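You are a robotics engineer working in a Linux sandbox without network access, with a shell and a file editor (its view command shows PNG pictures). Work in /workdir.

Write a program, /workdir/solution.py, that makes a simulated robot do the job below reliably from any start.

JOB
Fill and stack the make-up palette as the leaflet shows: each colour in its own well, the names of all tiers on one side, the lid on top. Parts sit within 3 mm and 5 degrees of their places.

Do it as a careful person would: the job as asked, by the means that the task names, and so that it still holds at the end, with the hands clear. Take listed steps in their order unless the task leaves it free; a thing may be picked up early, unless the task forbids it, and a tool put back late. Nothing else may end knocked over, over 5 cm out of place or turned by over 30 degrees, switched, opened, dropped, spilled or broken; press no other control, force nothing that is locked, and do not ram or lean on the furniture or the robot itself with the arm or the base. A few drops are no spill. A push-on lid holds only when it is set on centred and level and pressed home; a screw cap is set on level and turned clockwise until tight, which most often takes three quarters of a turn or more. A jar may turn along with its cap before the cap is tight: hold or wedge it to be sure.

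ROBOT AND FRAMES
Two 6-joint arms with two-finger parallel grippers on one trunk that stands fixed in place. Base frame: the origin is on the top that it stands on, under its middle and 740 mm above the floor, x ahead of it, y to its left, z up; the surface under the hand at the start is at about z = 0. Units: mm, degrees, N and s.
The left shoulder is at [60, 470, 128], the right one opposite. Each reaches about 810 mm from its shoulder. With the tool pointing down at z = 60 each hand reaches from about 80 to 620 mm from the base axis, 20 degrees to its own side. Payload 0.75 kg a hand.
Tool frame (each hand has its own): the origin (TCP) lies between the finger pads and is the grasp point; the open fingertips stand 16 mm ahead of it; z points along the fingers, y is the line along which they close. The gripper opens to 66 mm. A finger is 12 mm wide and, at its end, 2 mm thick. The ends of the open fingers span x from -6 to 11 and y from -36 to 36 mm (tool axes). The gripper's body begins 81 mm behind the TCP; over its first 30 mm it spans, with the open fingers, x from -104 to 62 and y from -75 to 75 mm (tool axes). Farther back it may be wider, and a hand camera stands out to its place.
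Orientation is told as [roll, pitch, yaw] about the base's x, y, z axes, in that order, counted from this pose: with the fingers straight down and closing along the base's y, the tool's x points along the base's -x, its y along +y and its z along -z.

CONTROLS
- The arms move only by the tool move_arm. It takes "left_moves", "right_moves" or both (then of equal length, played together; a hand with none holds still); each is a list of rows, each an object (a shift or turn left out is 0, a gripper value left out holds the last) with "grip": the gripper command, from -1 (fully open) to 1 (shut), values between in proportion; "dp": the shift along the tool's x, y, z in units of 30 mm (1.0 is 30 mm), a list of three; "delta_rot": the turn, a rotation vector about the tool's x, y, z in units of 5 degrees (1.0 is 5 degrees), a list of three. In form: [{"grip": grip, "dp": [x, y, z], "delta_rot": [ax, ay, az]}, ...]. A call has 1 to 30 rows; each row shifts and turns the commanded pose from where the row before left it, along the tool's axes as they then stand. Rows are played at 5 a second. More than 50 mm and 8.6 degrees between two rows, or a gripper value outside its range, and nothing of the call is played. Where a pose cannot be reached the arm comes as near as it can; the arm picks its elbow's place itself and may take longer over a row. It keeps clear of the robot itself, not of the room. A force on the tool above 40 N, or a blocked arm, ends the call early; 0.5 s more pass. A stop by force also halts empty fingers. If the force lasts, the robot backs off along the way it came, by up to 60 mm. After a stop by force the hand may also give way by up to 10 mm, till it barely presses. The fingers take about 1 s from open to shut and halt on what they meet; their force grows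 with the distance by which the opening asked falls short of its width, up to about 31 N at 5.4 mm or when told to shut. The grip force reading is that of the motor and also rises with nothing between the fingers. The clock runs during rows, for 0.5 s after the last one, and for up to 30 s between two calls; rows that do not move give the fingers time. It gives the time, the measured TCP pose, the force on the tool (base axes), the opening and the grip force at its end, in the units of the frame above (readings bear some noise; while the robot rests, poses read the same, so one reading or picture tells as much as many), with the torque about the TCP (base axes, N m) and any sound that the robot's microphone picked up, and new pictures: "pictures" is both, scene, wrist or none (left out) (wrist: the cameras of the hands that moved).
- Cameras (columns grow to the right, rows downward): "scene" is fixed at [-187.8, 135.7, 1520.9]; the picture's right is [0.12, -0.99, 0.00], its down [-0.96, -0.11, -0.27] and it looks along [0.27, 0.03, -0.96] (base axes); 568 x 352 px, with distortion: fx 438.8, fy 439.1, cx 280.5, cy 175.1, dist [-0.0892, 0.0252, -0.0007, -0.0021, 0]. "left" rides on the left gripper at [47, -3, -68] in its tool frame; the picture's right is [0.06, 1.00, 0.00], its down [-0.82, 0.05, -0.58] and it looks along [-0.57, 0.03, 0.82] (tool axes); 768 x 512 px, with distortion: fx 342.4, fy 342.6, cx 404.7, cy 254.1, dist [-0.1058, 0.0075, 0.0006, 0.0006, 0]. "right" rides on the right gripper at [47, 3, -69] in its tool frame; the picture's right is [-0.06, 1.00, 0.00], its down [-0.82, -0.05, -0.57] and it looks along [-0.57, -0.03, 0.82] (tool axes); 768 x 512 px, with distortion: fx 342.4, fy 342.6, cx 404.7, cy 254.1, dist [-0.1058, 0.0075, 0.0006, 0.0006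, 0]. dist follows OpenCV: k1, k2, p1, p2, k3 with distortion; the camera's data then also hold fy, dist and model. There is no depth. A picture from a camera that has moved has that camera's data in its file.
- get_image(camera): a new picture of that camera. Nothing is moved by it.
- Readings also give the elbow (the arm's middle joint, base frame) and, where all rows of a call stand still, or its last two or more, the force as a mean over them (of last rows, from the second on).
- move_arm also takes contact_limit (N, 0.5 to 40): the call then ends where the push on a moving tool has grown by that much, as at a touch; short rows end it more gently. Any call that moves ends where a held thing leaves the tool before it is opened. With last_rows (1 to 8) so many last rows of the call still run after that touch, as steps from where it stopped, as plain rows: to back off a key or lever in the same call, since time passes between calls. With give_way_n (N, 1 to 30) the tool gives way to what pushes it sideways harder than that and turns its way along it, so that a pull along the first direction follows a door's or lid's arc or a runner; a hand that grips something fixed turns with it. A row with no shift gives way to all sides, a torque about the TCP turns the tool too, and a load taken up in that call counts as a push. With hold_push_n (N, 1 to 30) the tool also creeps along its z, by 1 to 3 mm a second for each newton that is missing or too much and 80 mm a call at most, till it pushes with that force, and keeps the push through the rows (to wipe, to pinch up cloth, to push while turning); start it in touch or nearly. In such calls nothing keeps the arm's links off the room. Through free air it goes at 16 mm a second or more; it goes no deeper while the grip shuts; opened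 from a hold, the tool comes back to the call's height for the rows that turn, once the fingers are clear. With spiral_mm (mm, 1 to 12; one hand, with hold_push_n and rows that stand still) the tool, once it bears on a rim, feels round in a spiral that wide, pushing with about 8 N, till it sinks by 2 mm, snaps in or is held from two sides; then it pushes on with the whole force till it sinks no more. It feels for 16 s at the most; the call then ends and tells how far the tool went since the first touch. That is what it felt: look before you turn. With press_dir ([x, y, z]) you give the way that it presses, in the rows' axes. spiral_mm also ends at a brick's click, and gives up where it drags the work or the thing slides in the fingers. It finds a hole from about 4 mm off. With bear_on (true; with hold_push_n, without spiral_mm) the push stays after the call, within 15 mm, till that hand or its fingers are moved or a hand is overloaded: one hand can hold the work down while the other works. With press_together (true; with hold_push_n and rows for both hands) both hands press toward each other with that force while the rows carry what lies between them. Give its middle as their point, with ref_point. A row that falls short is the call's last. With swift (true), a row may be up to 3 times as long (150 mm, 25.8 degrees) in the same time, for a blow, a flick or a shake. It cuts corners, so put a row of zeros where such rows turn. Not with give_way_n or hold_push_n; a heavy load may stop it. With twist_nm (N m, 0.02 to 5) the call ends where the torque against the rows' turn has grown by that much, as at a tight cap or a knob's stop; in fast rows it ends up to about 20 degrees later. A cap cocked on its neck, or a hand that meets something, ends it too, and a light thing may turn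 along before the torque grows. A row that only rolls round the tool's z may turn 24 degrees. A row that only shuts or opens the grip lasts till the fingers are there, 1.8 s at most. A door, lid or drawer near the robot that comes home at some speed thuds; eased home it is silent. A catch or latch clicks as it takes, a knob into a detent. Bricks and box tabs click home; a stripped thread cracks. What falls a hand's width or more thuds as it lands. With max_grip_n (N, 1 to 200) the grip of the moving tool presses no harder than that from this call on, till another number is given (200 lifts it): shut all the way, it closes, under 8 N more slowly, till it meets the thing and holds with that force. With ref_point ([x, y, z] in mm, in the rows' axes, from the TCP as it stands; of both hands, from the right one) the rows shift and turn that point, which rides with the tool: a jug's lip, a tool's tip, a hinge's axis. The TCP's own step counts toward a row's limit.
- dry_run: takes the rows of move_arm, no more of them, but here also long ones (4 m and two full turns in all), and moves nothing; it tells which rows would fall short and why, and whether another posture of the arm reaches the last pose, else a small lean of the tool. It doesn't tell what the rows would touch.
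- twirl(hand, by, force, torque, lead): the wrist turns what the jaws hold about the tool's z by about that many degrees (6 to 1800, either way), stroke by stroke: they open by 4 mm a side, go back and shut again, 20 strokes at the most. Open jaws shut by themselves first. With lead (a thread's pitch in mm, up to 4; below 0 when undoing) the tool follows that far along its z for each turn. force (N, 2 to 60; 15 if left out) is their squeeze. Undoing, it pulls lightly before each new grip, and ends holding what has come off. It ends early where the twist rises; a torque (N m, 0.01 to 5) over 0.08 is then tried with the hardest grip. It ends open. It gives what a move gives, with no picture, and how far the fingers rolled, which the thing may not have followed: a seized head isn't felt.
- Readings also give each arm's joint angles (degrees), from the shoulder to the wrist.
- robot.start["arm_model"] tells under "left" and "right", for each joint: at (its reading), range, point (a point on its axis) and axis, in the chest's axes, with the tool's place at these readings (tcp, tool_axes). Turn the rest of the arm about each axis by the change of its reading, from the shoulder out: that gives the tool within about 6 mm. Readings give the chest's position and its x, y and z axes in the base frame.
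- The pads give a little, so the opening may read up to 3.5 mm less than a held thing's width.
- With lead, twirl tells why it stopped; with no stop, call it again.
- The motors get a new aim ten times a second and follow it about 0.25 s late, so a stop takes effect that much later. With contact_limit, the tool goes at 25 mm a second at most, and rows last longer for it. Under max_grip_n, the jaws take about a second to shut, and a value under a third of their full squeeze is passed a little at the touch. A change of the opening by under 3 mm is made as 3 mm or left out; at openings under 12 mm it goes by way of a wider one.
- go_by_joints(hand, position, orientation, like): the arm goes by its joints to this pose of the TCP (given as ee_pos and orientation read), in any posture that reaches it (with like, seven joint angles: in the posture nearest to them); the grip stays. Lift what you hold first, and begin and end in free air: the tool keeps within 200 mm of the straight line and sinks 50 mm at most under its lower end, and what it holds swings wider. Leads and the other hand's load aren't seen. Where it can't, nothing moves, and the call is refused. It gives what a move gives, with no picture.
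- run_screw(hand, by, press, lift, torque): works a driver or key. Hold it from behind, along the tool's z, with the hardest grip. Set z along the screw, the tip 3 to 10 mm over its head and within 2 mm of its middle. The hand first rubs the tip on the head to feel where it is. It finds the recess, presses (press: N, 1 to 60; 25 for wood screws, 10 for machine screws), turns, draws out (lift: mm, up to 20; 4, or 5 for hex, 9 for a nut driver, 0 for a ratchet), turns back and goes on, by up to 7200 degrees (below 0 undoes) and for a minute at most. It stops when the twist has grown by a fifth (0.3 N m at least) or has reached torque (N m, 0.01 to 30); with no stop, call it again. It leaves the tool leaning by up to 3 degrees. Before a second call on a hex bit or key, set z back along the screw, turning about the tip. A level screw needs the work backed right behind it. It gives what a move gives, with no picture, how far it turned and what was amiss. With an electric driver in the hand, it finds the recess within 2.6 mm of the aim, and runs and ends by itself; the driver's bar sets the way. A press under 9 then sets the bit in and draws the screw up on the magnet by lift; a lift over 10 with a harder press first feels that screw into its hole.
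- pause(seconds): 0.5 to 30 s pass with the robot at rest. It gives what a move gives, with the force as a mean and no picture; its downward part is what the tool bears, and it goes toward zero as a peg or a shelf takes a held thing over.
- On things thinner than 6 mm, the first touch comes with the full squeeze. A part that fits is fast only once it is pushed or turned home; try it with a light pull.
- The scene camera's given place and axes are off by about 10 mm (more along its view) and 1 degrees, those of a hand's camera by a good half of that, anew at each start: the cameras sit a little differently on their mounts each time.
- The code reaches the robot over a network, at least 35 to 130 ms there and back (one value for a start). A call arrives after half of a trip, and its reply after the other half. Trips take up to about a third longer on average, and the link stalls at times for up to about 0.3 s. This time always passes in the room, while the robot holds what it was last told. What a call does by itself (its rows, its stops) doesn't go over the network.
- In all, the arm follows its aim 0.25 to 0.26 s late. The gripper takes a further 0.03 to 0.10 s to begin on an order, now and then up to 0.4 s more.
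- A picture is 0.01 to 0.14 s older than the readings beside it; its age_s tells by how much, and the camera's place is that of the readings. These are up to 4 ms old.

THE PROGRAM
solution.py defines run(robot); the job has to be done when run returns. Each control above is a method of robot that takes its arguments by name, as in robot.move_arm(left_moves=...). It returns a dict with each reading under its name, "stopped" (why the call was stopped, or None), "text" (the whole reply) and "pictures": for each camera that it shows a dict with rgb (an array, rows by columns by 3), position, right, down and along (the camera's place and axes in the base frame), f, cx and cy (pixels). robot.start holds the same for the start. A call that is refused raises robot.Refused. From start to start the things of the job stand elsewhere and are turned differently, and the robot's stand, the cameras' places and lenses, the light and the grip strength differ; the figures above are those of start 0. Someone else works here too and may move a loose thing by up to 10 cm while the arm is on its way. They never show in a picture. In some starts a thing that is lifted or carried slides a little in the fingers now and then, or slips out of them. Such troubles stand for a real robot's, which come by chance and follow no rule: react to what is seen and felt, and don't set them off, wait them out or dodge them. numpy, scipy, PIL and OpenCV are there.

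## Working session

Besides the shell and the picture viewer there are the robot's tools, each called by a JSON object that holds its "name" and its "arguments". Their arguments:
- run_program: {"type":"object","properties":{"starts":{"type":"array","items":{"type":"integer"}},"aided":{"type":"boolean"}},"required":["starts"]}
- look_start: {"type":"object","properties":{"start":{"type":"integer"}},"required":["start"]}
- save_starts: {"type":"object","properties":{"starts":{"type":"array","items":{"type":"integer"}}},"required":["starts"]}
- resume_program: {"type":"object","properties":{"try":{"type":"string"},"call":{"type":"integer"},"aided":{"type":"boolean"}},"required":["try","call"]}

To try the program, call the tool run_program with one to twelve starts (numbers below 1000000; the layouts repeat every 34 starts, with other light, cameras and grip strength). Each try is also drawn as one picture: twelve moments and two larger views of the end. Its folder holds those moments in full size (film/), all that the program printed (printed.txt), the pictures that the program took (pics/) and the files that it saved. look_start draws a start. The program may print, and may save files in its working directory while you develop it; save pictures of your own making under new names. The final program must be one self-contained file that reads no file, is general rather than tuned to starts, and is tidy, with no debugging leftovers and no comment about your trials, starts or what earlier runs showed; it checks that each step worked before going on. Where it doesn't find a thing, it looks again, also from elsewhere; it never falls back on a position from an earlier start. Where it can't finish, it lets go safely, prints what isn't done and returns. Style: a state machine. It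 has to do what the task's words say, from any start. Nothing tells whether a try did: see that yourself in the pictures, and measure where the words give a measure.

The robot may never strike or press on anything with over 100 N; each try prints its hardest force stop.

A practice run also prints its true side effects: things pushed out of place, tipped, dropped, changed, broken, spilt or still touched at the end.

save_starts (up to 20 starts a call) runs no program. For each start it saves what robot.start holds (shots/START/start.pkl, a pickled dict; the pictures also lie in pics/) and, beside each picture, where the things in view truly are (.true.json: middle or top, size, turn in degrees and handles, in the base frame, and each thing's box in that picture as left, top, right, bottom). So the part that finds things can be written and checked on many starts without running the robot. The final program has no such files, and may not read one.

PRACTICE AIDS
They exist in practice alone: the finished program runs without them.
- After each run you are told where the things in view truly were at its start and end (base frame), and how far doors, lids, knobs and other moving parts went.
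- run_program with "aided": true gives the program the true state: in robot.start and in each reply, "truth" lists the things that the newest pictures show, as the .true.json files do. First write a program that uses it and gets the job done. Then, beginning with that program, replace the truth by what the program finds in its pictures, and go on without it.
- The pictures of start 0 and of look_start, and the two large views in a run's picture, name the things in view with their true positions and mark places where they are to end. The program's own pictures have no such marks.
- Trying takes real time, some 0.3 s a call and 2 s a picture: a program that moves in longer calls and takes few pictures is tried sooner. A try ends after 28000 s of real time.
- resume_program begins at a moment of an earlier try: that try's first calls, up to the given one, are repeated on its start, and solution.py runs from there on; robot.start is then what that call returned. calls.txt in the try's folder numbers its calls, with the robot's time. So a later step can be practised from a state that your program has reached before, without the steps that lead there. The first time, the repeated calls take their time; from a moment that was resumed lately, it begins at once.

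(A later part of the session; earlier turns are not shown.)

```bash
cd /workdir; ls; cat mk.sh; wc -l src/*.py; cat src/a_head.py src/b_geom.py src/c_parts.py
```

```text
__pycache__
common.py
exp
mk.sh
pics
runs
shots
solution.py
src
start0
truecams.pkl
v
#!/bin/bash
# mk.sh [experiment file]  -> solution.py with the dev harness; mk.sh final -> tidy program
cd /workdir
if [ "$1" = final ]; then cat src/*.py > solution.py
elif [ -n "$1" ]; then cat src/[a-y]_*.py "$@" exp/devtail.py > solution.py
else cat src/*.py exp/devtail.py > solution.py; fi
python -m py_compile solution.py
   12 src/a_head.py
  122 src/b_geom.py
   63 src/c_parts.py
  138 src/d_view.py
   60 src/e_edges.py
  110 src/f_calib.py
  127 src/g_slab.py
  118 src/h_arm.py
  750 total
"""Fill and stack the make-up palette with two arms and their wrist cameras.

Lengths are in mm and angles in degrees. A pose is a 4x4 matrix. A part's own frame has its
origin in the middle of its underside, z up and x along its length; a tier's name is on its -y side.
"""
import itertools
from dataclasses import dataclass

import cv2
import numpy as np
from scipy.spatial.transform import Rotation


# ---------------------------------------------------------------------------------------- geometry

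def rot(axis, angle):
    """The pose that turns by angle about axis 0, 1 or 2."""
    c, s = np.cos(np.radians(angle)), np.sin(np.radians(angle))
    i, j = (axis + 1) % 3, (axis + 2) % 3
    pose = np.eye(4)
    pose[i, i], pose[i, j], pose[j, i], pose[j, j] = c, -s, s, c
    return pose


def shift(x=0.0, y=0.0, z=0.0):
    pose = np.eye(4)
    pose[:3, 3] = x, y, z
    return pose


def level(x, y, z, yaw):
    return shift(x, y, z) @ rot(2, yaw)


def nudge(change):
    """The pose of a shift (three numbers) and a rotation vector (three numbers)."""
    pose = shift(*change[:3])
    pose[:3, :3] = cv2.Rodrigues(np.radians(np.asarray(change[3:], float)))[0]
    return pose


def inv(pose):
    return np.linalg.inv(pose)


def carry(pose, points):
    return np.asarray(points, float) @ pose[:3, :3].T + pose[:3, 3]


def turn_of(pose):
    return Rotation.from_matrix(pose[:3, :3]).as_rotvec(degrees=True)


def yaw_of(pose):
    return np.degrees(np.arctan2(pose[1, 0], pose[0, 0]))


def tilt_of(pose):
    return np.degrees(np.arccos(min(abs(pose[2, 2]), 1.0)))


def wrap(angle, period=360.0):
    return (angle + period / 2) % period - period / 2


def length(vectors):
    return np.linalg.norm(vectors, axis=-1)


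def solve(residuals, x, spread, rounds=6, width=1.0):
    """Robust least squares; spread tells how far each unknown may be expected to lie from zero."""
    x, spread = np.array(x, float), np.asarray(spread, float)
    for _ in range(rounds):
        r = residuals(x)
        slopes = np.array([(residuals(x + d) - r) / 1e-3 for d in np.eye(len(x)) * 1e-3])
        weighted = slopes / (1 + (r / width) ** 2)
        step = np.linalg.solve(weighted @ slopes.T + np.diag(spread ** -2), weighted @ r + x / spread ** 2)
        x -= step
        if np.abs(step).max() < 0.005:
            break
    return x


# -------------------------------------------------------------------------------------- kinematics

SIDE = {"left": 1, "right": -1}
UPPER_ARM, FOREARM, HAND = (60.0, 0.0, 300.0), 300.0, 199.7
TIP = 16.0                                      # the fingertips stand this far ahead of the TCP
FULL_OPENING = 66.0
POINTING_DOWN = np.diag([-1.0, 1.0, -1.0, 1.0])


def shoulder(hand):
    return np.array([60.0, 470.0 * SIDE[hand], 128.1])


def forward(hand, joints):
    """The tool's pose for the joints: heading, shoulder, elbow, roll, pitch and spin."""
    return (shift(*shoulder(hand)) @ rot(2, joints[0]) @ rot(1, joints[1]) @ shift(*UPPER_ARM)
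            @ rot(1, joints[2]) @ shift(z=FOREARM)
            @ rot(2, joints[3]) @ rot(1, joints[4]) @ rot(2, joints[5]) @ shift(z=HAND))


def inverse(hand, tool):
    """The joints for a tool pose; a pose out of reach gives a stretched elbow."""
    wrist = tool[:3, 3] - HAND * tool[:3, 2] - shoulder(hand)
    reach, upper = length(wrist), length(UPPER_ARM)
    crank = np.arctan2(UPPER_ARM[0], UPPER_ARM[2])
    bend = np.arccos(np.clip((reach ** 2 - upper ** 2 - FOREARM ** 2) / (2 * upper * FOREARM), -1, 1))
    lift = np.arccos(np.clip((reach ** 2 + upper ** 2 - FOREARM ** 2) / (2 * upper * reach), -1, 1))
    arm = np.degrees([np.arctan2(wrist[1], wrist[0]),
                      np.arctan2(length(wrist[:2]), wrist[2]) - lift - crank, bend + crank])
    rest = (rot(2, arm[0]) @ rot(1, arm[1] + arm[2])).T @ tool
    return np.r_[arm, np.degrees([np.arctan2(rest[1, 2], rest[0, 2]), np.arccos(np.clip(rest[2, 2], -1, 1)),
                                  np.arctan2(rest[2, 1], -rest[2, 0])])]


def tool_pose(position, yaw, pitch=0.0, roll=0.0):
    """A tool pointing down, then leaning by pitch about its closing line and by roll across it."""
    return level(*position, yaw) @ rot(1, pitch) @ rot(0, roll) @ POINTING_DOWN


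def read_tool(reply, hand):
    pose = shift(*reply[hand + "_ee_pos"])
    pose[:3, :3] = Rotation.from_euler("xyz", reply[hand + "_orientation"], degrees=True).as_matrix()
    return pose @ POINTING_DOWN


def read_camera(picture):
    pose = shift(*picture["position"])
    axes = np.transpose([picture["right"], picture["down"], picture["along"]])
    pose[:3, :3] = Rotation.from_matrix(axes).as_matrix()
    return pose


# ------------------------------------------------------------------------------------------- parts

def ring(a, b, radius, z, centre=0.0, step=4.0):
    """Points round a rounded rectangle of half sizes a and b, with their outward normals."""
    points, normals = [], []
    for k in range(4):
        along, out = (b, a) if k % 2 == 0 else (a, b)
        quarter = rot(2, 90 * k)
        for t in np.linspace(-1, 1, 2 * int(np.ceil((along - radius) / step)) + 1)[1::2]:
            points.append(carry(quarter, [out, t * (along - radius), z]))
            normals.append(quarter[:3, 0])
        for t in np.linspace(0, 90, 2 * int(1.6 * radius / step) + 1)[1::2]:
            normals.append((quarter @ rot(2, t))[:3, 0])
            points.append(carry(quarter, [out - radius, along - radius, z]) + radius * normals[-1])
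    return np.array(points) + [centre, 0, 0], np.array(normals)


@dataclass
class Shape:
    size: tuple                 # length, width, height
    face: tuple                 # length and width of the coloured top face
    symmetry: float             # the turn after which it looks the same; 0 for a round thing
    wells: tuple = ()           # middles of its wells along x
    well: tuple = ()            # half length, half width and corner radius of a well's mouth


ROUND = Shape((27.0, 27.0, 11.0), (24.8, 24.8), 0)
BLUSH = Shape((48.0, 30.0, 11.0), (46.0, 28.0), 180)
APPLICATOR = Shape((78.0, 11.0, 10.0), (48.0, 10.0), 180)
BASE = Shape((200.0, 54.0, 21.0), (194.0, 48.0), 180, (-60.0, 0.0, 60.0), (24.5, 15.5, 1.5))
EYES = Shape((200.0, 54.0, 21.0), (194.0, 48.0), 180, (-73.0, -36.5, 0.0, 36.5, 73.0), (14.0, 14.0, 14.0))
TOOLS = Shape((200.0, 54.0, 21.0), (194.0, 48.0), 180, (-47.0, 47.0), (40.6, 6.6, 1.5))
LID = Shape((200.0, 54.0, 17.0), (200.0, 54.0), 180)

# Colours are logarithms relative to the table: brightness, red over green, green over blue.
# The glossy parts range from one colour in the shade to another in glare.
PALETTE = {
    "base": (BASE, ((-1.5, -0.16, -0.37), (-0.4, -0.17, -0.35))),
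    "pink blush": (BLUSH, (0.14, 0.25, -0.44)),
    "beige blush": (BLUSH, (0.13, 0.01, -0.10)),
    "orange blush": (BLUSH, (-0.17, 0.46, 0.00)),
    "pink tier": (EYES, ((-0.2, 0.13, -0.26), (0.3, -0.02, -0.27))),
    "cream pan": (ROUND, (0.35, -0.14, -0.19)),
    "yellow pan": (ROUND, (-0.13, 0.01, 0.81)),
    "orange pan": (ROUND, (-0.28, 0.42, 0.44)),
    "red pan": (ROUND, (-0.61, 0.98, -0.42)),
    "brown pan": (ROUND, (-0.68, 0.17, -0.09)),
    "teal tier": (EYES, ((-0.25, -0.49, -0.29), (0.2, -0.41, -0.29))),
    "silver pan": (ROUND, (0.08, -0.17, -0.34)),
    "green pan": (ROUND, (-0.35, -0.78, 0.26)),
    "blue pan": (ROUND, (-0.26, -0.66, -0.89)),
    "purple pan": (ROUND, (-0.21, 0.35, -1.04)),
    "black pan": (ROUND, (-0.93, -0.16, -0.34)),
    "white tier": (TOOLS, ((0.2, -0.14, -0.24), (0.5, -0.2, -0.29))),
    "first applicator": (APPLICATOR, (-1.0, -0.15, -0.33)),
    "second applicator": (APPLICATOR, (-1.0, -0.15, -0.33)),
    "lid": (LID, ((-0.4, 0.28, -0.85), (0.13, 0.0, -0.53))),
}

SHOULDER = 16.0                                 # height of a tier's ledge and of its wells' floors
CHAMFER = 0.8
```

```bash
cd /workdir; cat src/d_view.py src/e_edges.py src/f_calib.py
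```

```text
# ---------------------------------------------------------------------------------------- pictures

# The outline of the +y finger as the hand's camera sees it, with the gripper shut (tool frame).
FINGER_EDGE = np.array([[18.1, 22.3, -32.1], [8.7, 0.25, 16.6], [-1.3, -0.15, 15.65], [-18.75, 4.75, -32.1]])


def sample(image, pixels):
    """An image's values at pixels of any array shape."""
    count = pixels.size // 2
    flat = np.zeros((count // 256 + 1, 256, 2), np.float32)
    flat.reshape(-1, 2)[:count] = np.clip(pixels.reshape(-1, 2), -50, 2000)
    values = cv2.remap(image, flat, None, cv2.INTER_LINEAR).reshape((-1,) + image.shape[2:])
    return values[:count].reshape(pixels.shape[:-1] + image.shape[2:])


class View:
    """A picture of a hand's camera, with the joints as they were read."""

    def __init__(self, arm, reply):
        picture = reply["pictures"][arm.hand]
        self.arm, self.opening = arm, reply[arm.hand + "_width"]
        self.joints = inverse(arm.hand, read_tool(reply, arm.hand))
        self.focal = np.array([picture["f"], picture["fy"]])
        self.centre, self.bend = np.array([picture["cx"], picture["cy"]]), np.array(picture["dist"])
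        self.rgb = cv2.GaussianBlur(picture["rgb"].astype(np.float32), (0, 0), 0.7)
        logs = np.log(self.rgb + 4)
        tint = np.dstack([logs.mean(2), logs[..., 0] - logs[..., 1], logs[..., 1] - logs[..., 2]])
        wood = cv2.inRange(tint, (4.2, 0.08, 0.22), (5.6, 0.4, 0.6)) > 0
        self.tint = tint - (np.median(tint[wood], 0) if wood.mean() > 0.03 else np.float32([5.05, 0.22, 0.36]))
        self.update()

    def update(self):
        """Takes over the arm's present calibration."""
        self.tool = self.arm.true_pose(self.joints)
        self.camera = self.tool @ self.arm.mount
        self.free = self._beside_fingers()

    def pixels(self, seen):
        """Where points given in the camera's frame lie in the picture."""
        x = seen[..., :2] / np.maximum(seen[..., 2:], 1.0)
        r2 = np.minimum((x * x).sum(-1, keepdims=True), 3.5)
        k1, k2, p1, p2 = self.bend[:4]
        skew = 2 * x * (x @ [p2, p1])[..., None] + r2 * [p2, p1]
        return (x * (1 + k1 * r2 + k2 * r2 * r2) + skew) * self.focal + self.centre

    def project(self, points):
        return self.pixels(carry(inv(self.camera), points))

    def rays(self, pixels):
        """The directions of pixels in the camera's frame."""
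        rays = np.ones(np.shape(pixels)[:-1] + (3,))
        rays[..., :2] = (pixels - self.centre) / self.focal
        for _ in range(12):
            rays[..., :2] += 1.2 * (pixels - self.pixels(rays)) / self.focal
        return rays

    def on_plane(self, pixels, z):
        rays = self.rays(pixels) @ self.camera[:3, :3].T
        return self.camera[:3, 3] + rays * (z - self.camera[2, 3]) / np.minimum(rays[..., 2:], -0.05)

    def shows(self, pixels):
        return sample(self.free, pixels) > 0.99

    def finger_edges(self):
        return [(FINGER_EDGE + [0, self.opening / 2, 0]) * [1, side, 1] for side in (-1, 1)]

    def _beside_fingers(self):
        """1 where the picture shows the room, 0 where it shows the gripper."""
        free = np.ones(self.rgb.shape[:2], np.float32)
        for side, (root, tip, heel, foot) in zip((-1, 1), self.finger_edges()):
            hump = np.array([28.5, side * (self.opening / 2 + 14), -41.0])
            corners = [hump + [0, side * 30, 0], hump, root, tip, heel, foot + 0.5 * (foot - heel)]
            line = np.concatenate([np.linspace(a, b, 6) for a, b in zip(corners, corners[1:])])
            line = self.pixels(carry(inv(self.arm.mount), line))
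            rim = self.centre[0] + side * 600
            outline = np.int32(np.round([[rim, line[0, 1]], *line, [line[-1, 0], 900], [rim, 900]]))
            cv2.fillPoly(free, [outline], 0)
            cv2.polylines(free, [outline], True, 0, 7)
        free[:2], free[-2:], free[:, :2], free[:, -2:] = 0, 0, 0, 0
        return free


def colour_gap(tint, colour):
    """How unlike a colour the tints are; 1 is about as far as light and shade take them."""
    shade, glare = np.float32(colour).reshape(-1, 3)[[0, -1]]
    leeway = np.float32([0.4, 0.08, 0.11]) + np.float32([0, 0.17, 0.17]) * np.abs(shade + glare) / 2
    gap, span = (tint - shade) / leeway, (glare - shade) / leeway
    return length(gap - np.clip(gap @ span / (span @ span + 1e-6), 0, 1)[..., None] * span)


def small_parts(view):
    """Finds the pans in a picture as plain patches of the right size: (name, pose, colour gap)."""
    root = np.sqrt(view.rgb + 8)
    slope = np.sqrt((cv2.Sobel(root, -1, 1, 0) ** 2 + cv2.Sobel(root, -1, 0, 1) ** 2).sum(2)) / 8
    found = []
    for limit in (0.1, 0.16, 0.28, 0.5):
        plain = cv2.morphologyEx(np.uint8((slope < limit) & (view.free > 0)), cv2.MORPH_OPEN, np.ones((3, 3)))
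        count, labels, boxes, _ = cv2.connectedComponentsWithStats(plain, connectivity=4)
        for label in range(1, count):
            left, top, wide, high, area = boxes[label]
            if not 60 < area < 40000:
                continue
            window = np.s_[max(top - 4, 0):top + high + 4, max(left - 4, 0):left + wide + 4]
            patch = np.uint8(labels[window] == label)
            grown = cv2.dilate(patch, cv2.getStructuringElement(cv2.MORPH_ELLIPSE, (5, 5)))
            border = max(cv2.findContours(grown, cv2.RETR_EXTERNAL, cv2.CHAIN_APPROX_NONE)[0], key=len)[:, 0]
            border = border + np.array([window[1].start, window[0].start], float)
            shape, pose = outline_of(view, border)
            if shape and view.shows(border).mean() > 0.9:
                tint = np.median(view.tint[window][patch > 0], 0)
                gap, name = min((colour_gap(tint, colour), name) for name, (kind, colour) in PALETTE.items()
                                if kind is shape or kind is (EYES if shape is ROUND else BASE))
                if gap < 1.5 and PALETTE[name][0] is shape and all(length(pose[:2, 3] - p[:2, 3]) > 8 for _, p, _ in found):
                    found.append((name, pose, gap))
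    return found


def outline_of(view, border):
    """The kind of pan whose top has this border in the picture, and its pose; or two Nones."""
    points = view.on_plane(border, ROUND.size[2])
    if length(points - view.camera[:3, 3]).max() > min(560.0, 2.6 * view.camera[2, 3]):
        return None, None
    flat = np.float32(points[:, :2])
    middle, (long, short), yaw = cv2.minAreaRect(flat)
    if long < short:
        long, short, yaw = short, long, yaw + 90
    fill = cv2.contourArea(flat) / max(long * short, 1.0)
    if 19 < short and long < 31 and long < 1.25 * short and 0.72 < fill < 0.87:
        return ROUND, level(*middle, 0, 0)
    if 39 < long < 54 and 22 < short < 34 and fill > 0.85:
        return BLUSH, level(*middle, 0, yaw)
    return None, None


def is_wood(tint):
    return (np.abs(tint[..., 1] - 0.015) < 0.075) & (np.abs(tint[..., 2] - 0.01) < 0.13) & (np.abs(tint[..., 0] + 0.15) < 0.5)


# ------------------------------------------------------------------------------------------- edges

def image_normals(view, points, tangents):
    pixels = view.project(points)
    along = view.project(points + 0.1 * tangents) - pixels
    return pixels, along[:, ::-1] * [-1, 1] / np.maximum(length(along), 1e-9)[:, None]


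def edge_profiles(view, pixels, normals, reach):
    """The colour gradient across edges: offsets in pixels, gradients, and where they are in sight."""
    offsets = np.arange(-reach - 0.5, reach + 0.6, 0.5)
    line = pixels[:, None] + offsets[:, None] * normals[:, None]
    sideways = normals[:, None, ::-1] * [-1, 1]
    colours = sum(sample(view.rgb, line + k * sideways) for k in (-1.5, 0, 1.5)) / 3
    gradients = (colours[:, 2:] - colours[:, :-2]) / np.sqrt(colours.mean((1, 2), keepdims=True) + 20)
    return offsets[1:-1], gradients, view.shows(line[:, 1:-1])


def peaks_of(offsets, strength):
    """Marks the local maxima of profiles and gives their places between the samples."""
    before, here, after = strength[:, :-2], strength[:, 1:-1], strength[:, 2:]
    places = offsets[1:-1] + 0.25 * (after - before) / np.maximum(2 * here - before - after, 1e-6)
    return np.where((here > before) & (here >= after), here, 0.0), places


def fit_face(views, shape, pose, spread, reach=2.5):
    """Fits the border of a pan's coloured top; spread is the doubt in the six ways of nudge.

    Gives the pose and the share of the whole border that was found where the pose has it."""
    a, b = np.array(shape.face) / 2
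    points, outward = ring(a, b, b if shape is ROUND else 1.0, 0, step=2.0)
    top = pose @ shift(z=shape.size[2])
    tangents = np.cross([0, 0, 1], outward) @ top[:3, :3].T
    x = np.zeros(7)

    def border(x):
        return carry(top @ nudge(x[:6]), points + x[6] * outward)

    def misfit(x):
        return np.concatenate([((view.project(border(x)) - edges) * normals).sum(1)[good] / 0.5
                               for view, edges, normals, good in found])

    for window in (reach, reach / 2, 1.0):
        found = []
        for view in views:
            scale = view.focal[0] / length(top[:3, 3] - view.camera[:3, 3])
            pixels, normals = image_normals(view, border(x), tangents)
            offsets, gradients, shown = edge_profiles(view, pixels, normals, np.ceil(window * scale + 1.5))
            strength, places = peaks_of(offsets, length(gradients))
            strength *= shown[:, 1:-1]
            clear = strength > np.maximum(0.22, 0.35 * strength.max(1, keepdims=True))
            edges = pixels + places[np.arange(len(points)), clear.argmax(1)][:, None] * normals
            found.append((view, edges, normals, clear.any(1) & view.shows(pixels)))
        if len(misfit(x)) < 8:
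            return pose, 0.0
        x = solve(misfit, x, [*spread, 0.3], width=1.5)
    fit_face.grow = x[-1]
    return top @ nudge(x[:6]) @ shift(z=-shape.size[2]), (np.abs(misfit(x)) < 2).sum() / len(points) / len(views)


# ------------------------------------------------------------------------------------- calibration

class Build:
    """How an arm truly stands: the errors of its joint readings, its camera's mount and its foot."""

    SPREAD = np.array([1.0, 0.5, 0.5, 2.5, 2.5, 2.5,  5.0, 5.0, 6.0, 0.5, 0.5, 0.5,  4.0, 4.0, 1.5, 0.4, 0.4])

    def __init__(self, hand, start):
        self.hand = hand
        self.drawn_mount = inv(read_tool(start, hand)) @ read_camera(start["pictures"][hand])
        self.drawn_mount[:3, 3] = 47.0, -3.0 * SIDE[hand], -68.0
        self.adopt(np.zeros(len(self.SPREAD)))

    def adopt(self, errors):
        self.errors = np.array(errors)
        self.mount = self.mount_with(errors[6:12])
        self.foot = shift(*shoulder(self.hand)) @ nudge([*errors[12:], 0]) @ shift(*-shoulder(self.hand))

    def mount_with(self, change):
        return shift(*change[:3]) @ self.drawn_mount @ nudge([0, 0, 0, *change[3:]])

    def true_pose(self, joints):
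        return self.foot @ forward(self.hand, joints + self.errors[:6])

    def joints_for(self, tool):
        return inverse(self.hand, inv(self.foot) @ tool) - self.errors[:6]


class FingerOutline:
    """The edges of the fingers in a picture; they tell how the camera sits on the hand."""

    def __init__(self, view):
        points, tangents = [], []
        for side, edge in zip((-1, 1), view.finger_edges()):
            shares = np.linspace(0.3, 0.93, 10), np.linspace(0.2, 0.8, 6), np.linspace(0.07, 0.9, 10)
            for a, b, share in zip(edge, edge[1:], shares):
                points.append(a + share[:, None] * (b - a))
                tangents.append(np.tile(side * (b - a) / length(b - a), (len(share), 1)))
        self.view, self.points = view, np.vstack(points)
        _, self.normals = image_normals(view, carry(view.tool, self.points), np.vstack(tangents) @ view.tool[:3, :3].T)
        self.change = self._search()
        for reach in (6, 3, 3):
            pixels = self._pixels(self.change)
            offsets, gradients, _ = edge_profiles(view, pixels, self.normals, reach)
            strength, places = peaks_of(offsets, gradients.mean(2))
            self.found = strength.max(1) > 0.4
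            self.edges = pixels + places[np.arange(len(pixels)), strength.argmax(1)][:, None] * self.normals
            self.change = solve(lambda x: self.misfit(x) / 0.4, self.change, Build.SPREAD[6:12], width=2)
        self.quality = np.exp(-self.misfit(self.change) ** 2).sum() / len(self.points)

    def _pixels(self, change):
        return self.view.pixels(carry(inv(self.view.arm.mount_with(change)), self.points))

    def _search(self):
        bright = cv2.GaussianBlur(np.log(self.view.rgb.max(2) + 10), (0, 0), 1.5)
        shifts = np.array(list(itertools.product(np.arange(-16, 16.1), np.arange(-14, 14.1), np.arange(-21, 21.1, 1.5))))
        pixels = self.view.pixels(carry(inv(self.view.arm.drawn_mount), self.points[::2] - shifts[:, None]))
        step = sample(bright, pixels + 3 * self.normals[::2]) - sample(bright, pixels - 3 * self.normals[::2])
        return np.r_[shifts[np.minimum(step, 0.5).sum(1).argmax()], 0, 0, 0]

    def misfit(self, change):
        return ((self._pixels(change) - self.edges) * self.normals).sum(1)[self.found]


def pans_in(view):
    """The pans that lie on the table in a picture, each with its pose fitted to its edges."""
    pans = []
    for name, pose, _ in small_parts(view):
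        shape = PALETTE[name][0]
        around = view.project(carry(pose, ring(shape.size[0] / 2 + 12, shape.size[1] / 2 + 12, 20, 0)[0]))
        if is_wood(sample(view.tint, around[view.shows(around)])).sum() >= 0.3 * len(around):
            pose, share = fit_face([view], shape, pose, (3, 3, 0.01, 3, 3, 5))
            if share > 0.75:
                pans.append((name, pose))
    return pans


def calibrate(arms, fingers, views):
    """Fits both arms' errors so that all pictures agree on where the pans lie; gives the misfit in pixels."""
    sightings = [(k, name, carry(pose, [0, 0, ROUND.size[2]])) for k, view in enumerate(views) for name, pose in pans_in(view)]
    names = sorted({name for _, name, _ in sightings})
    places = []
    for name in names:
        points = np.array([point for _, other, point in sightings if other == name])
        places.append(points[np.minimum(length(points - points[:, None]), 40).sum(1).argmin()])
    in_view = [k for k, _, _ in sightings]
    of_pan = [names.index(name) for _, name, _ in sightings]
    pixels = np.array([views[k].project(point) for k, _, point in sightings])
    size = len(Build.SPREAD)

    def misfit(x):
        for k, arm in enumerate(arms):
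            arm.adopt(x[k * size:(k + 1) * size])
        cameras = inv(np.array([view.arm.true_pose(view.joints) @ view.arm.mount for view in views]))[in_view]
        points = (np.array(places) + x[2 * size:].reshape(-1, 2) @ np.eye(3)[:2])[of_pan]
        return views[0].pixels(np.einsum("nij,nj->ni", cameras[:, :3, :3], points) + cameras[:, :3, 3]) - pixels

    def residuals(x):
        pans = misfit(x).ravel() / 0.5
        return np.concatenate([pans, *(outline.misfit(arm.errors[6:12]) for arm, outline in zip(arms, fingers))])

    x = np.concatenate([arm.errors for arm in arms] + [np.zeros(2 * len(names))])
    for width in (40, 12, 4, 2):
        x = solve(residuals, x, np.r_[Build.SPREAD, Build.SPREAD, [100] * 2 * len(names)], rounds=3, width=width)
    errors = length(misfit(x))
    for view in views:
        view.update()
    return {arm.hand: errors[[views[k].arm is arm for k in in_view]] for arm in arms}
```

```bash
cd /workdir; cat src/g_slab.py src/h_arm.py
```

```text
# ------------------------------------------------------------------------------- tiers and the lid

class Map:
    """What several pictures show on a level plane, cell by cell."""

    CELL = 3.0

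    def __init__(self, views, z, low=(-90.0, -640.0), high=(780.0, 780.0)):
        self.low = np.array(low)
        xs, ys = (np.arange(a, b, self.CELL) for a, b in zip(low, high))
        points = np.stack(np.broadcast_arrays(xs[None], ys[:, None], z), -1)
        self.layers = []
        for view in views:
            slant = (view.camera[2, 3] - z) / length(points - view.camera[:3, 3])
            near = slant > 0.45
            pixels = view.project(points[near])
            shown = view.shows(pixels)
            near[near] = shown
            self.layers.append((near, slant[near] ** 2, sample(view.tint, pixels[shown])))
        self.shape = points.shape[:2]

    def votes(self, test):
        """From -1 where no picture passes the test to 1 where all do; 0 where none shows the cell."""
        votes, weights = np.zeros(self.shape, np.float32), np.full(self.shape, 0.02, np.float32)
        for cells, weight, tint in self.layers:
            votes[cells] += np.where(test(tint), weight, -weight)
            weights[cells] += weight
        return votes / weights

    def match(self, layers, reach, step):
        """The best (score, x, y, yaw) for pairs of votes and boxes (half length, half width, weight)."""
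        u, v = np.meshgrid(*[np.arange(-reach, reach + 1, self.CELL)] * 2)
        best = (-np.inf,)
        for yaw in np.arange(0, 180, step):
            along, across = np.abs(np.einsum("ij,jkl->ikl", rot(2, -yaw)[:2, :2], [u, v]))
            score = 0
            for votes, (inner, outer, weight) in layers:
                kernel = np.float32((along < outer[0]) & (across < outer[1]) & ~((along < inner[0]) & (across < inner[1])))
                score = score + cv2.filter2D(votes, -1, kernel * weight / kernel.sum(), borderType=cv2.BORDER_CONSTANT)
            _, top, _, cell = cv2.minMaxLoc(score)
            best = max(best, (top, *(self.low + self.CELL * np.array(cell)), yaw))
        return best


def find_slab(chart, name):
    """Where a tier or the lid fits the map best: (score, x, y, yaw)."""
    own = chart.votes(lambda tint: (colour_gap(tint, PALETTE[name][1]) < 1.3) & ~is_wood(tint))
    rim = (103, 30), (112, 39)
    return chart.match([(own, ((0, 0), (99, 26), 0.5)), (own, (*rim, -0.25)), (chart.votes(is_wood), (*rim, 0.25))], 120, 3.0)


def slab_edges(shape, eye, filled):
    """The edges of a tier or the lid that can be seen from eye: points and outward normals."""
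    def seen(edge, least=-9.0, most=9.0):
        points, normals = edge
        lean = ((eye - points) * normals).sum(1) / (eye[2] - points[:, 2])
        return [array[(least < lean) & (lean < most)] for array in edge]

    (a, b), top = np.array(shape.face) / 2, shape.size[2]
    ledge = ring(shape.size[0] / 2, shape.size[1] / 2, 3.0, SHOULDER)
    edges = [seen(ledge, least=-0.85 if shape.wells else -9.0),
             seen(ring(shape.size[0] / 2, shape.size[1] / 2, 3.0, 0.3, step=6.0), least=0.15)]
    if shape.wells:
        edges += [seen(ring(a, b, 2.0, SHOULDER), least=0.3), seen(ring(a, b, 2.0, top - CHAMFER), least=-1.0),
                  ring(a - CHAMFER, b - CHAMFER, 2.0, top, step=6.0)]
    for centre in set(shape.wells) - set(filled):
        edges += [seen(ring(*shape.well, top - CHAMFER, centre), most=1.0),
                  seen(ring(*shape.well, SHOULDER + 0.3, centre), most=-0.3),
                  ring(*np.array(shape.well) + CHAMFER, top, centre, step=6.0)]
    return [np.vstack(arrays) for arrays in zip(*edges)]


def covered(view, pixels, shape, pose):
    """Which pixels a part covers."""
    a, b, height = np.array(shape.size) / [2, 2, 1] + [1, 1, 0.5]
    rim = ring(a, b, b if shape is ROUND else 1.0, 0)[0]
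    hull = cv2.convexHull(np.int32(view.project(carry(pose, np.vstack([rim, rim + [0, 0, height]])))))
    return sample(cv2.fillConvexPoly(np.zeros_like(view.free), hull, 1), pixels) > 0


def fit_slab(views, shape, pose, reach=5.0, spread=(0.01, 0.01, 0.01), filled=(), screens=()):
    """Fits a tier or the lid to the edges in pictures.

    spread is the doubt in its height and its two tilts, filled are the wells in use, and screens
    are (shape, pose) of parts in front. Gives the pose, the share of edges found and the doubt left."""
    prior = np.array([reach, reach, spread[0], spread[1], spread[2], reach / 1.5])
    change = np.zeros(6)
    for window in (reach, 1.0):
        slopes, profiles = [], []
        now = pose @ nudge(change)
        for view in views:
            points, outward = slab_edges(shape, carry(inv(now), view.camera[:3, 3]), filled)
            pixels, normals = image_normals(view, carry(now, points), np.cross([0, 0, 1], outward) @ now[:3, :3].T)
            use = view.shows(pixels)
            for screen in screens:
                use &= ~covered(view, pixels, *screen)
            slopes.append(np.transpose([((view.project(carry(now @ nudge(d), points)) - pixels) * normals).sum(1)[use] * 10
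                                        for d in np.eye(6) / 10]))
            offsets, gradients, shown = edge_profiles(view, pixels[use], normals[use], np.ceil(window * 6))
            profiles.append(np.sqrt(np.minimum(length(gradients), 2.0) * shown + 0.03))
        slopes, profiles = np.vstack(slopes), np.vstack(profiles).astype(np.float32)
        if len(slopes) < 30:
            return pose, 0.0, np.full(6, np.inf)
        few = slice(None, None, len(slopes) // 400 + 1)
        step = best_step(slopes[few], offsets, profiles[few], window)
        strength, places = peaks_of(offsets, profiles)
        weight = np.maximum(strength - 0.35, 0)
        for blur in (1.5, 1.0, 0.8, 0.7, 0.7, 0.7):
            gaps = places - (slopes @ step)[:, None]
            pull = weight * np.exp(-0.5 * (gaps / blur) ** 2)
            trust = pull.sum(1) / (pull.sum(1) + 0.15)
            gap = (pull * gaps).sum(1) / (pull.sum(1) + 1e-9)
            information = (slopes.T * trust) @ slopes / 4 + np.diag(prior ** -2.0)
            step += np.linalg.solve(information, slopes.T @ (trust * gap) / 4 - (change + step) / prior ** 2)
        change += step
    return pose @ nudge(change), trust.mean(), np.sqrt(np.diag(np.linalg.inv(information)))


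def best_step(slopes, offsets, profiles, window):
    """The level shift and turn, within a window, that lays the edges on the strongest gradients."""
    grid = np.linspace(-window, window, 2 * int(np.ceil(window / 0.5)) + 1)
    steps = np.array([(x, y, 0, 0, 0, turn * 0.7) for x in grid for y in grid for turn in grid])
    smooth = cv2.GaussianBlur(profiles, (7, 1), 1.2)
    places = np.clip(np.rint((steps @ slopes.T - offsets[0]) * 2), 0, len(offsets) - 1).astype(int)
    return steps[smooth[np.arange(len(slopes)), places].sum(1).argmax()]


# -------------------------------------------------------------------------------------------- arms

JOINT_RANGE = np.array([(-165, 165), (-95, 68), (17, 168), (-120, 120), (14, 123), (-168, 168)], float)


class Blocked(Exception):
    """A move ended early."""


def in_range(joints):
    """The least distance of any joint from the end of its range."""
    return min((joints - JOINT_RANGE[:, 0]).min(), (JOINT_RANGE[:, 1] - joints).min())


def friction(joints, pull):
    """By how much the commands have to lead the joints; pull is 1 to move one forward, -1 backward."""
    reach = carry(rot(1, joints[1]) @ shift(*UPPER_ARM) @ rot(1, joints[2]), [0, 0, FOREARM])[0]
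    sag = np.array([0.0, 0.22 - 0.00335 * reach, -0.3, 0.0, -0.04, 0.0])
    return sag + pull * np.array([0.18, 0.22 + 0.00205 * reach, 0.48, 0.2, 0.29, 0.22])


def between(hand, start, end, step=40.0):
    """Tool poses from start to end. The wrist goes straight, but round the arm's foot and the pole."""
    def heading(points):
        return np.degrees(np.arctan2(*(points - shoulder(hand)[:2]).T[::-1]))

    def describe(pose):
        yaw, pitch, roll = Rotation.from_matrix((pose @ POINTING_DOWN)[:3, :3]).as_euler("ZYX", degrees=True)
        wrist = carry(pose, [0, 0, -HAND])[:2]
        return np.r_[wrist, pose[2, 3], wrap(yaw - heading(wrist)), pitch, roll]

    dense = np.linspace(describe(start), describe(end), 201)
    for centre in (shoulder(hand)[:2], np.zeros(2)):
        out = dense[:, :2] - centre
        least = np.linspace(*np.minimum(length(out[[0, -1]]), 200.0), len(out))
        dense[:, :2] = centre + out * np.maximum(least / length(out), 1)[:, None]
    dense[:, 3] += np.unwrap(heading(dense[:, :2]), period=360)
    change = np.diff(dense, axis=0)
    effort = np.r_[0, np.cumsum(np.maximum(length(change[:, :3]) / step, length(change[:, 3:]) / 7.5) + 1e-9)]
    marks = np.linspace(0, effort[-1], int(np.ceil(effort[-1])) + 1)[1:]
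    poses = [tool_pose(row[:3], *row[3:]) for row in np.transpose([np.interp(marks, effort, c) for c in dense.T])]
    return [shift(*HAND * pose[:2, 2]) @ pose for pose in poses]


class Arm(Build):
    """One arm. Its methods take true tool poses; aim is the pose last commanded, as the robot reads it."""

    def __init__(self, robot, hand):
        super().__init__(hand, robot.start)
        self.robot, self.reply = robot, robot.start
        self.aim, self.pull = read_tool(self.reply, hand), np.zeros(6)

    @property
    def joints(self):
        return inverse(self.hand, read_tool(self.reply, self.hand))

    @property
    def tool(self):
        return self.true_pose(self.joints)

    @property
    def opening(self):
        return self.reply[self.hand + "_width"]

    @property
    def goal(self):
        return self.true_pose(inverse(self.hand, self.aim))

    def anchor(self):
        """Makes the commanded pose known again by commanding the pose that the arm is in."""
        self.aim = read_tool(self.reply, self.hand)
        self.reply = self.robot.go_by_joints(hand=self.hand, position=self.reply[self.hand + "_ee_pos"],
                                             orientation=self.reply[self.hand + "_orientation"])

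    def _play(self, rows, picture=False, **options):
        for first in range(0, len(rows), 30):
            last = first + 30 >= len(rows)
            self.reply = self.robot.move_arm(**{self.hand + "_moves": rows[first:first + 30]}, **options,
                                             pictures="wrist" if picture and last else "none")
            if self.reply["stopped"]:
                self.aim = read_tool(self.reply, self.hand)
                raise Blocked(self.reply["stopped"])
        return View(self, self.reply) if picture else None

    def _rows_to(self, command):
        """Rows that take the commanded pose to these joints."""
        start = inverse(self.hand, self.aim)
        change = inv(self.aim) @ forward(self.hand, command)
        count = int(max(length(change[:3, 3]) / 48, length(turn_of(change)) / 8.3)) + 1
        rows = []
        for joints in np.linspace(start, command, count + 1)[1:]:
            change, self.aim = inv(self.aim) @ forward(self.hand, joints), forward(self.hand, joints)
            rows.append({"dp": (change[:3, 3] / 30).tolist(), "delta_rot": (turn_of(change) / 5).tolist()})
        return rows

    def go(self, *poses, step=40.0, picture=False, opening=None):
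        """Moves through the poses, leading each joint by its friction; with picture, gives a View."""
        rows, joints = [], self.joints
        surplus = np.clip(inverse(self.hand, self.aim) - joints - friction(joints, self.pull), -0.6, 0.6)
        for start, end in zip((self.tool, *poses), poses):
            for pose in between(self.hand, start, end, step):
                before, joints = joints, self.joints_for(pose)
                self.pull = np.clip(self.pull + 5 * (joints - before), -1, 1)
                rows += self._rows_to(joints + friction(joints, self.pull) + surplus)
        if opening is not None:
            rows[0]["grip"] = 1 - 2 * opening / FULL_OPENING
        return self._play(rows + [{}] * (2 * picture), picture)

    def grip(self, opening, force=200, picture=False):
        return self._play([{"grip": 1 - 2 * opening / FULL_OPENING}, {}], picture, max_grip_n=force)

    def look(self):
        return self._play([{}], picture=True)

    def miss(self, target):
        """The shift and the turn, in the base's axes, that would take the tool to target."""
        return target[:3, 3] - self.tool[:3, 3], turn_of(target @ inv(self.tool))
```

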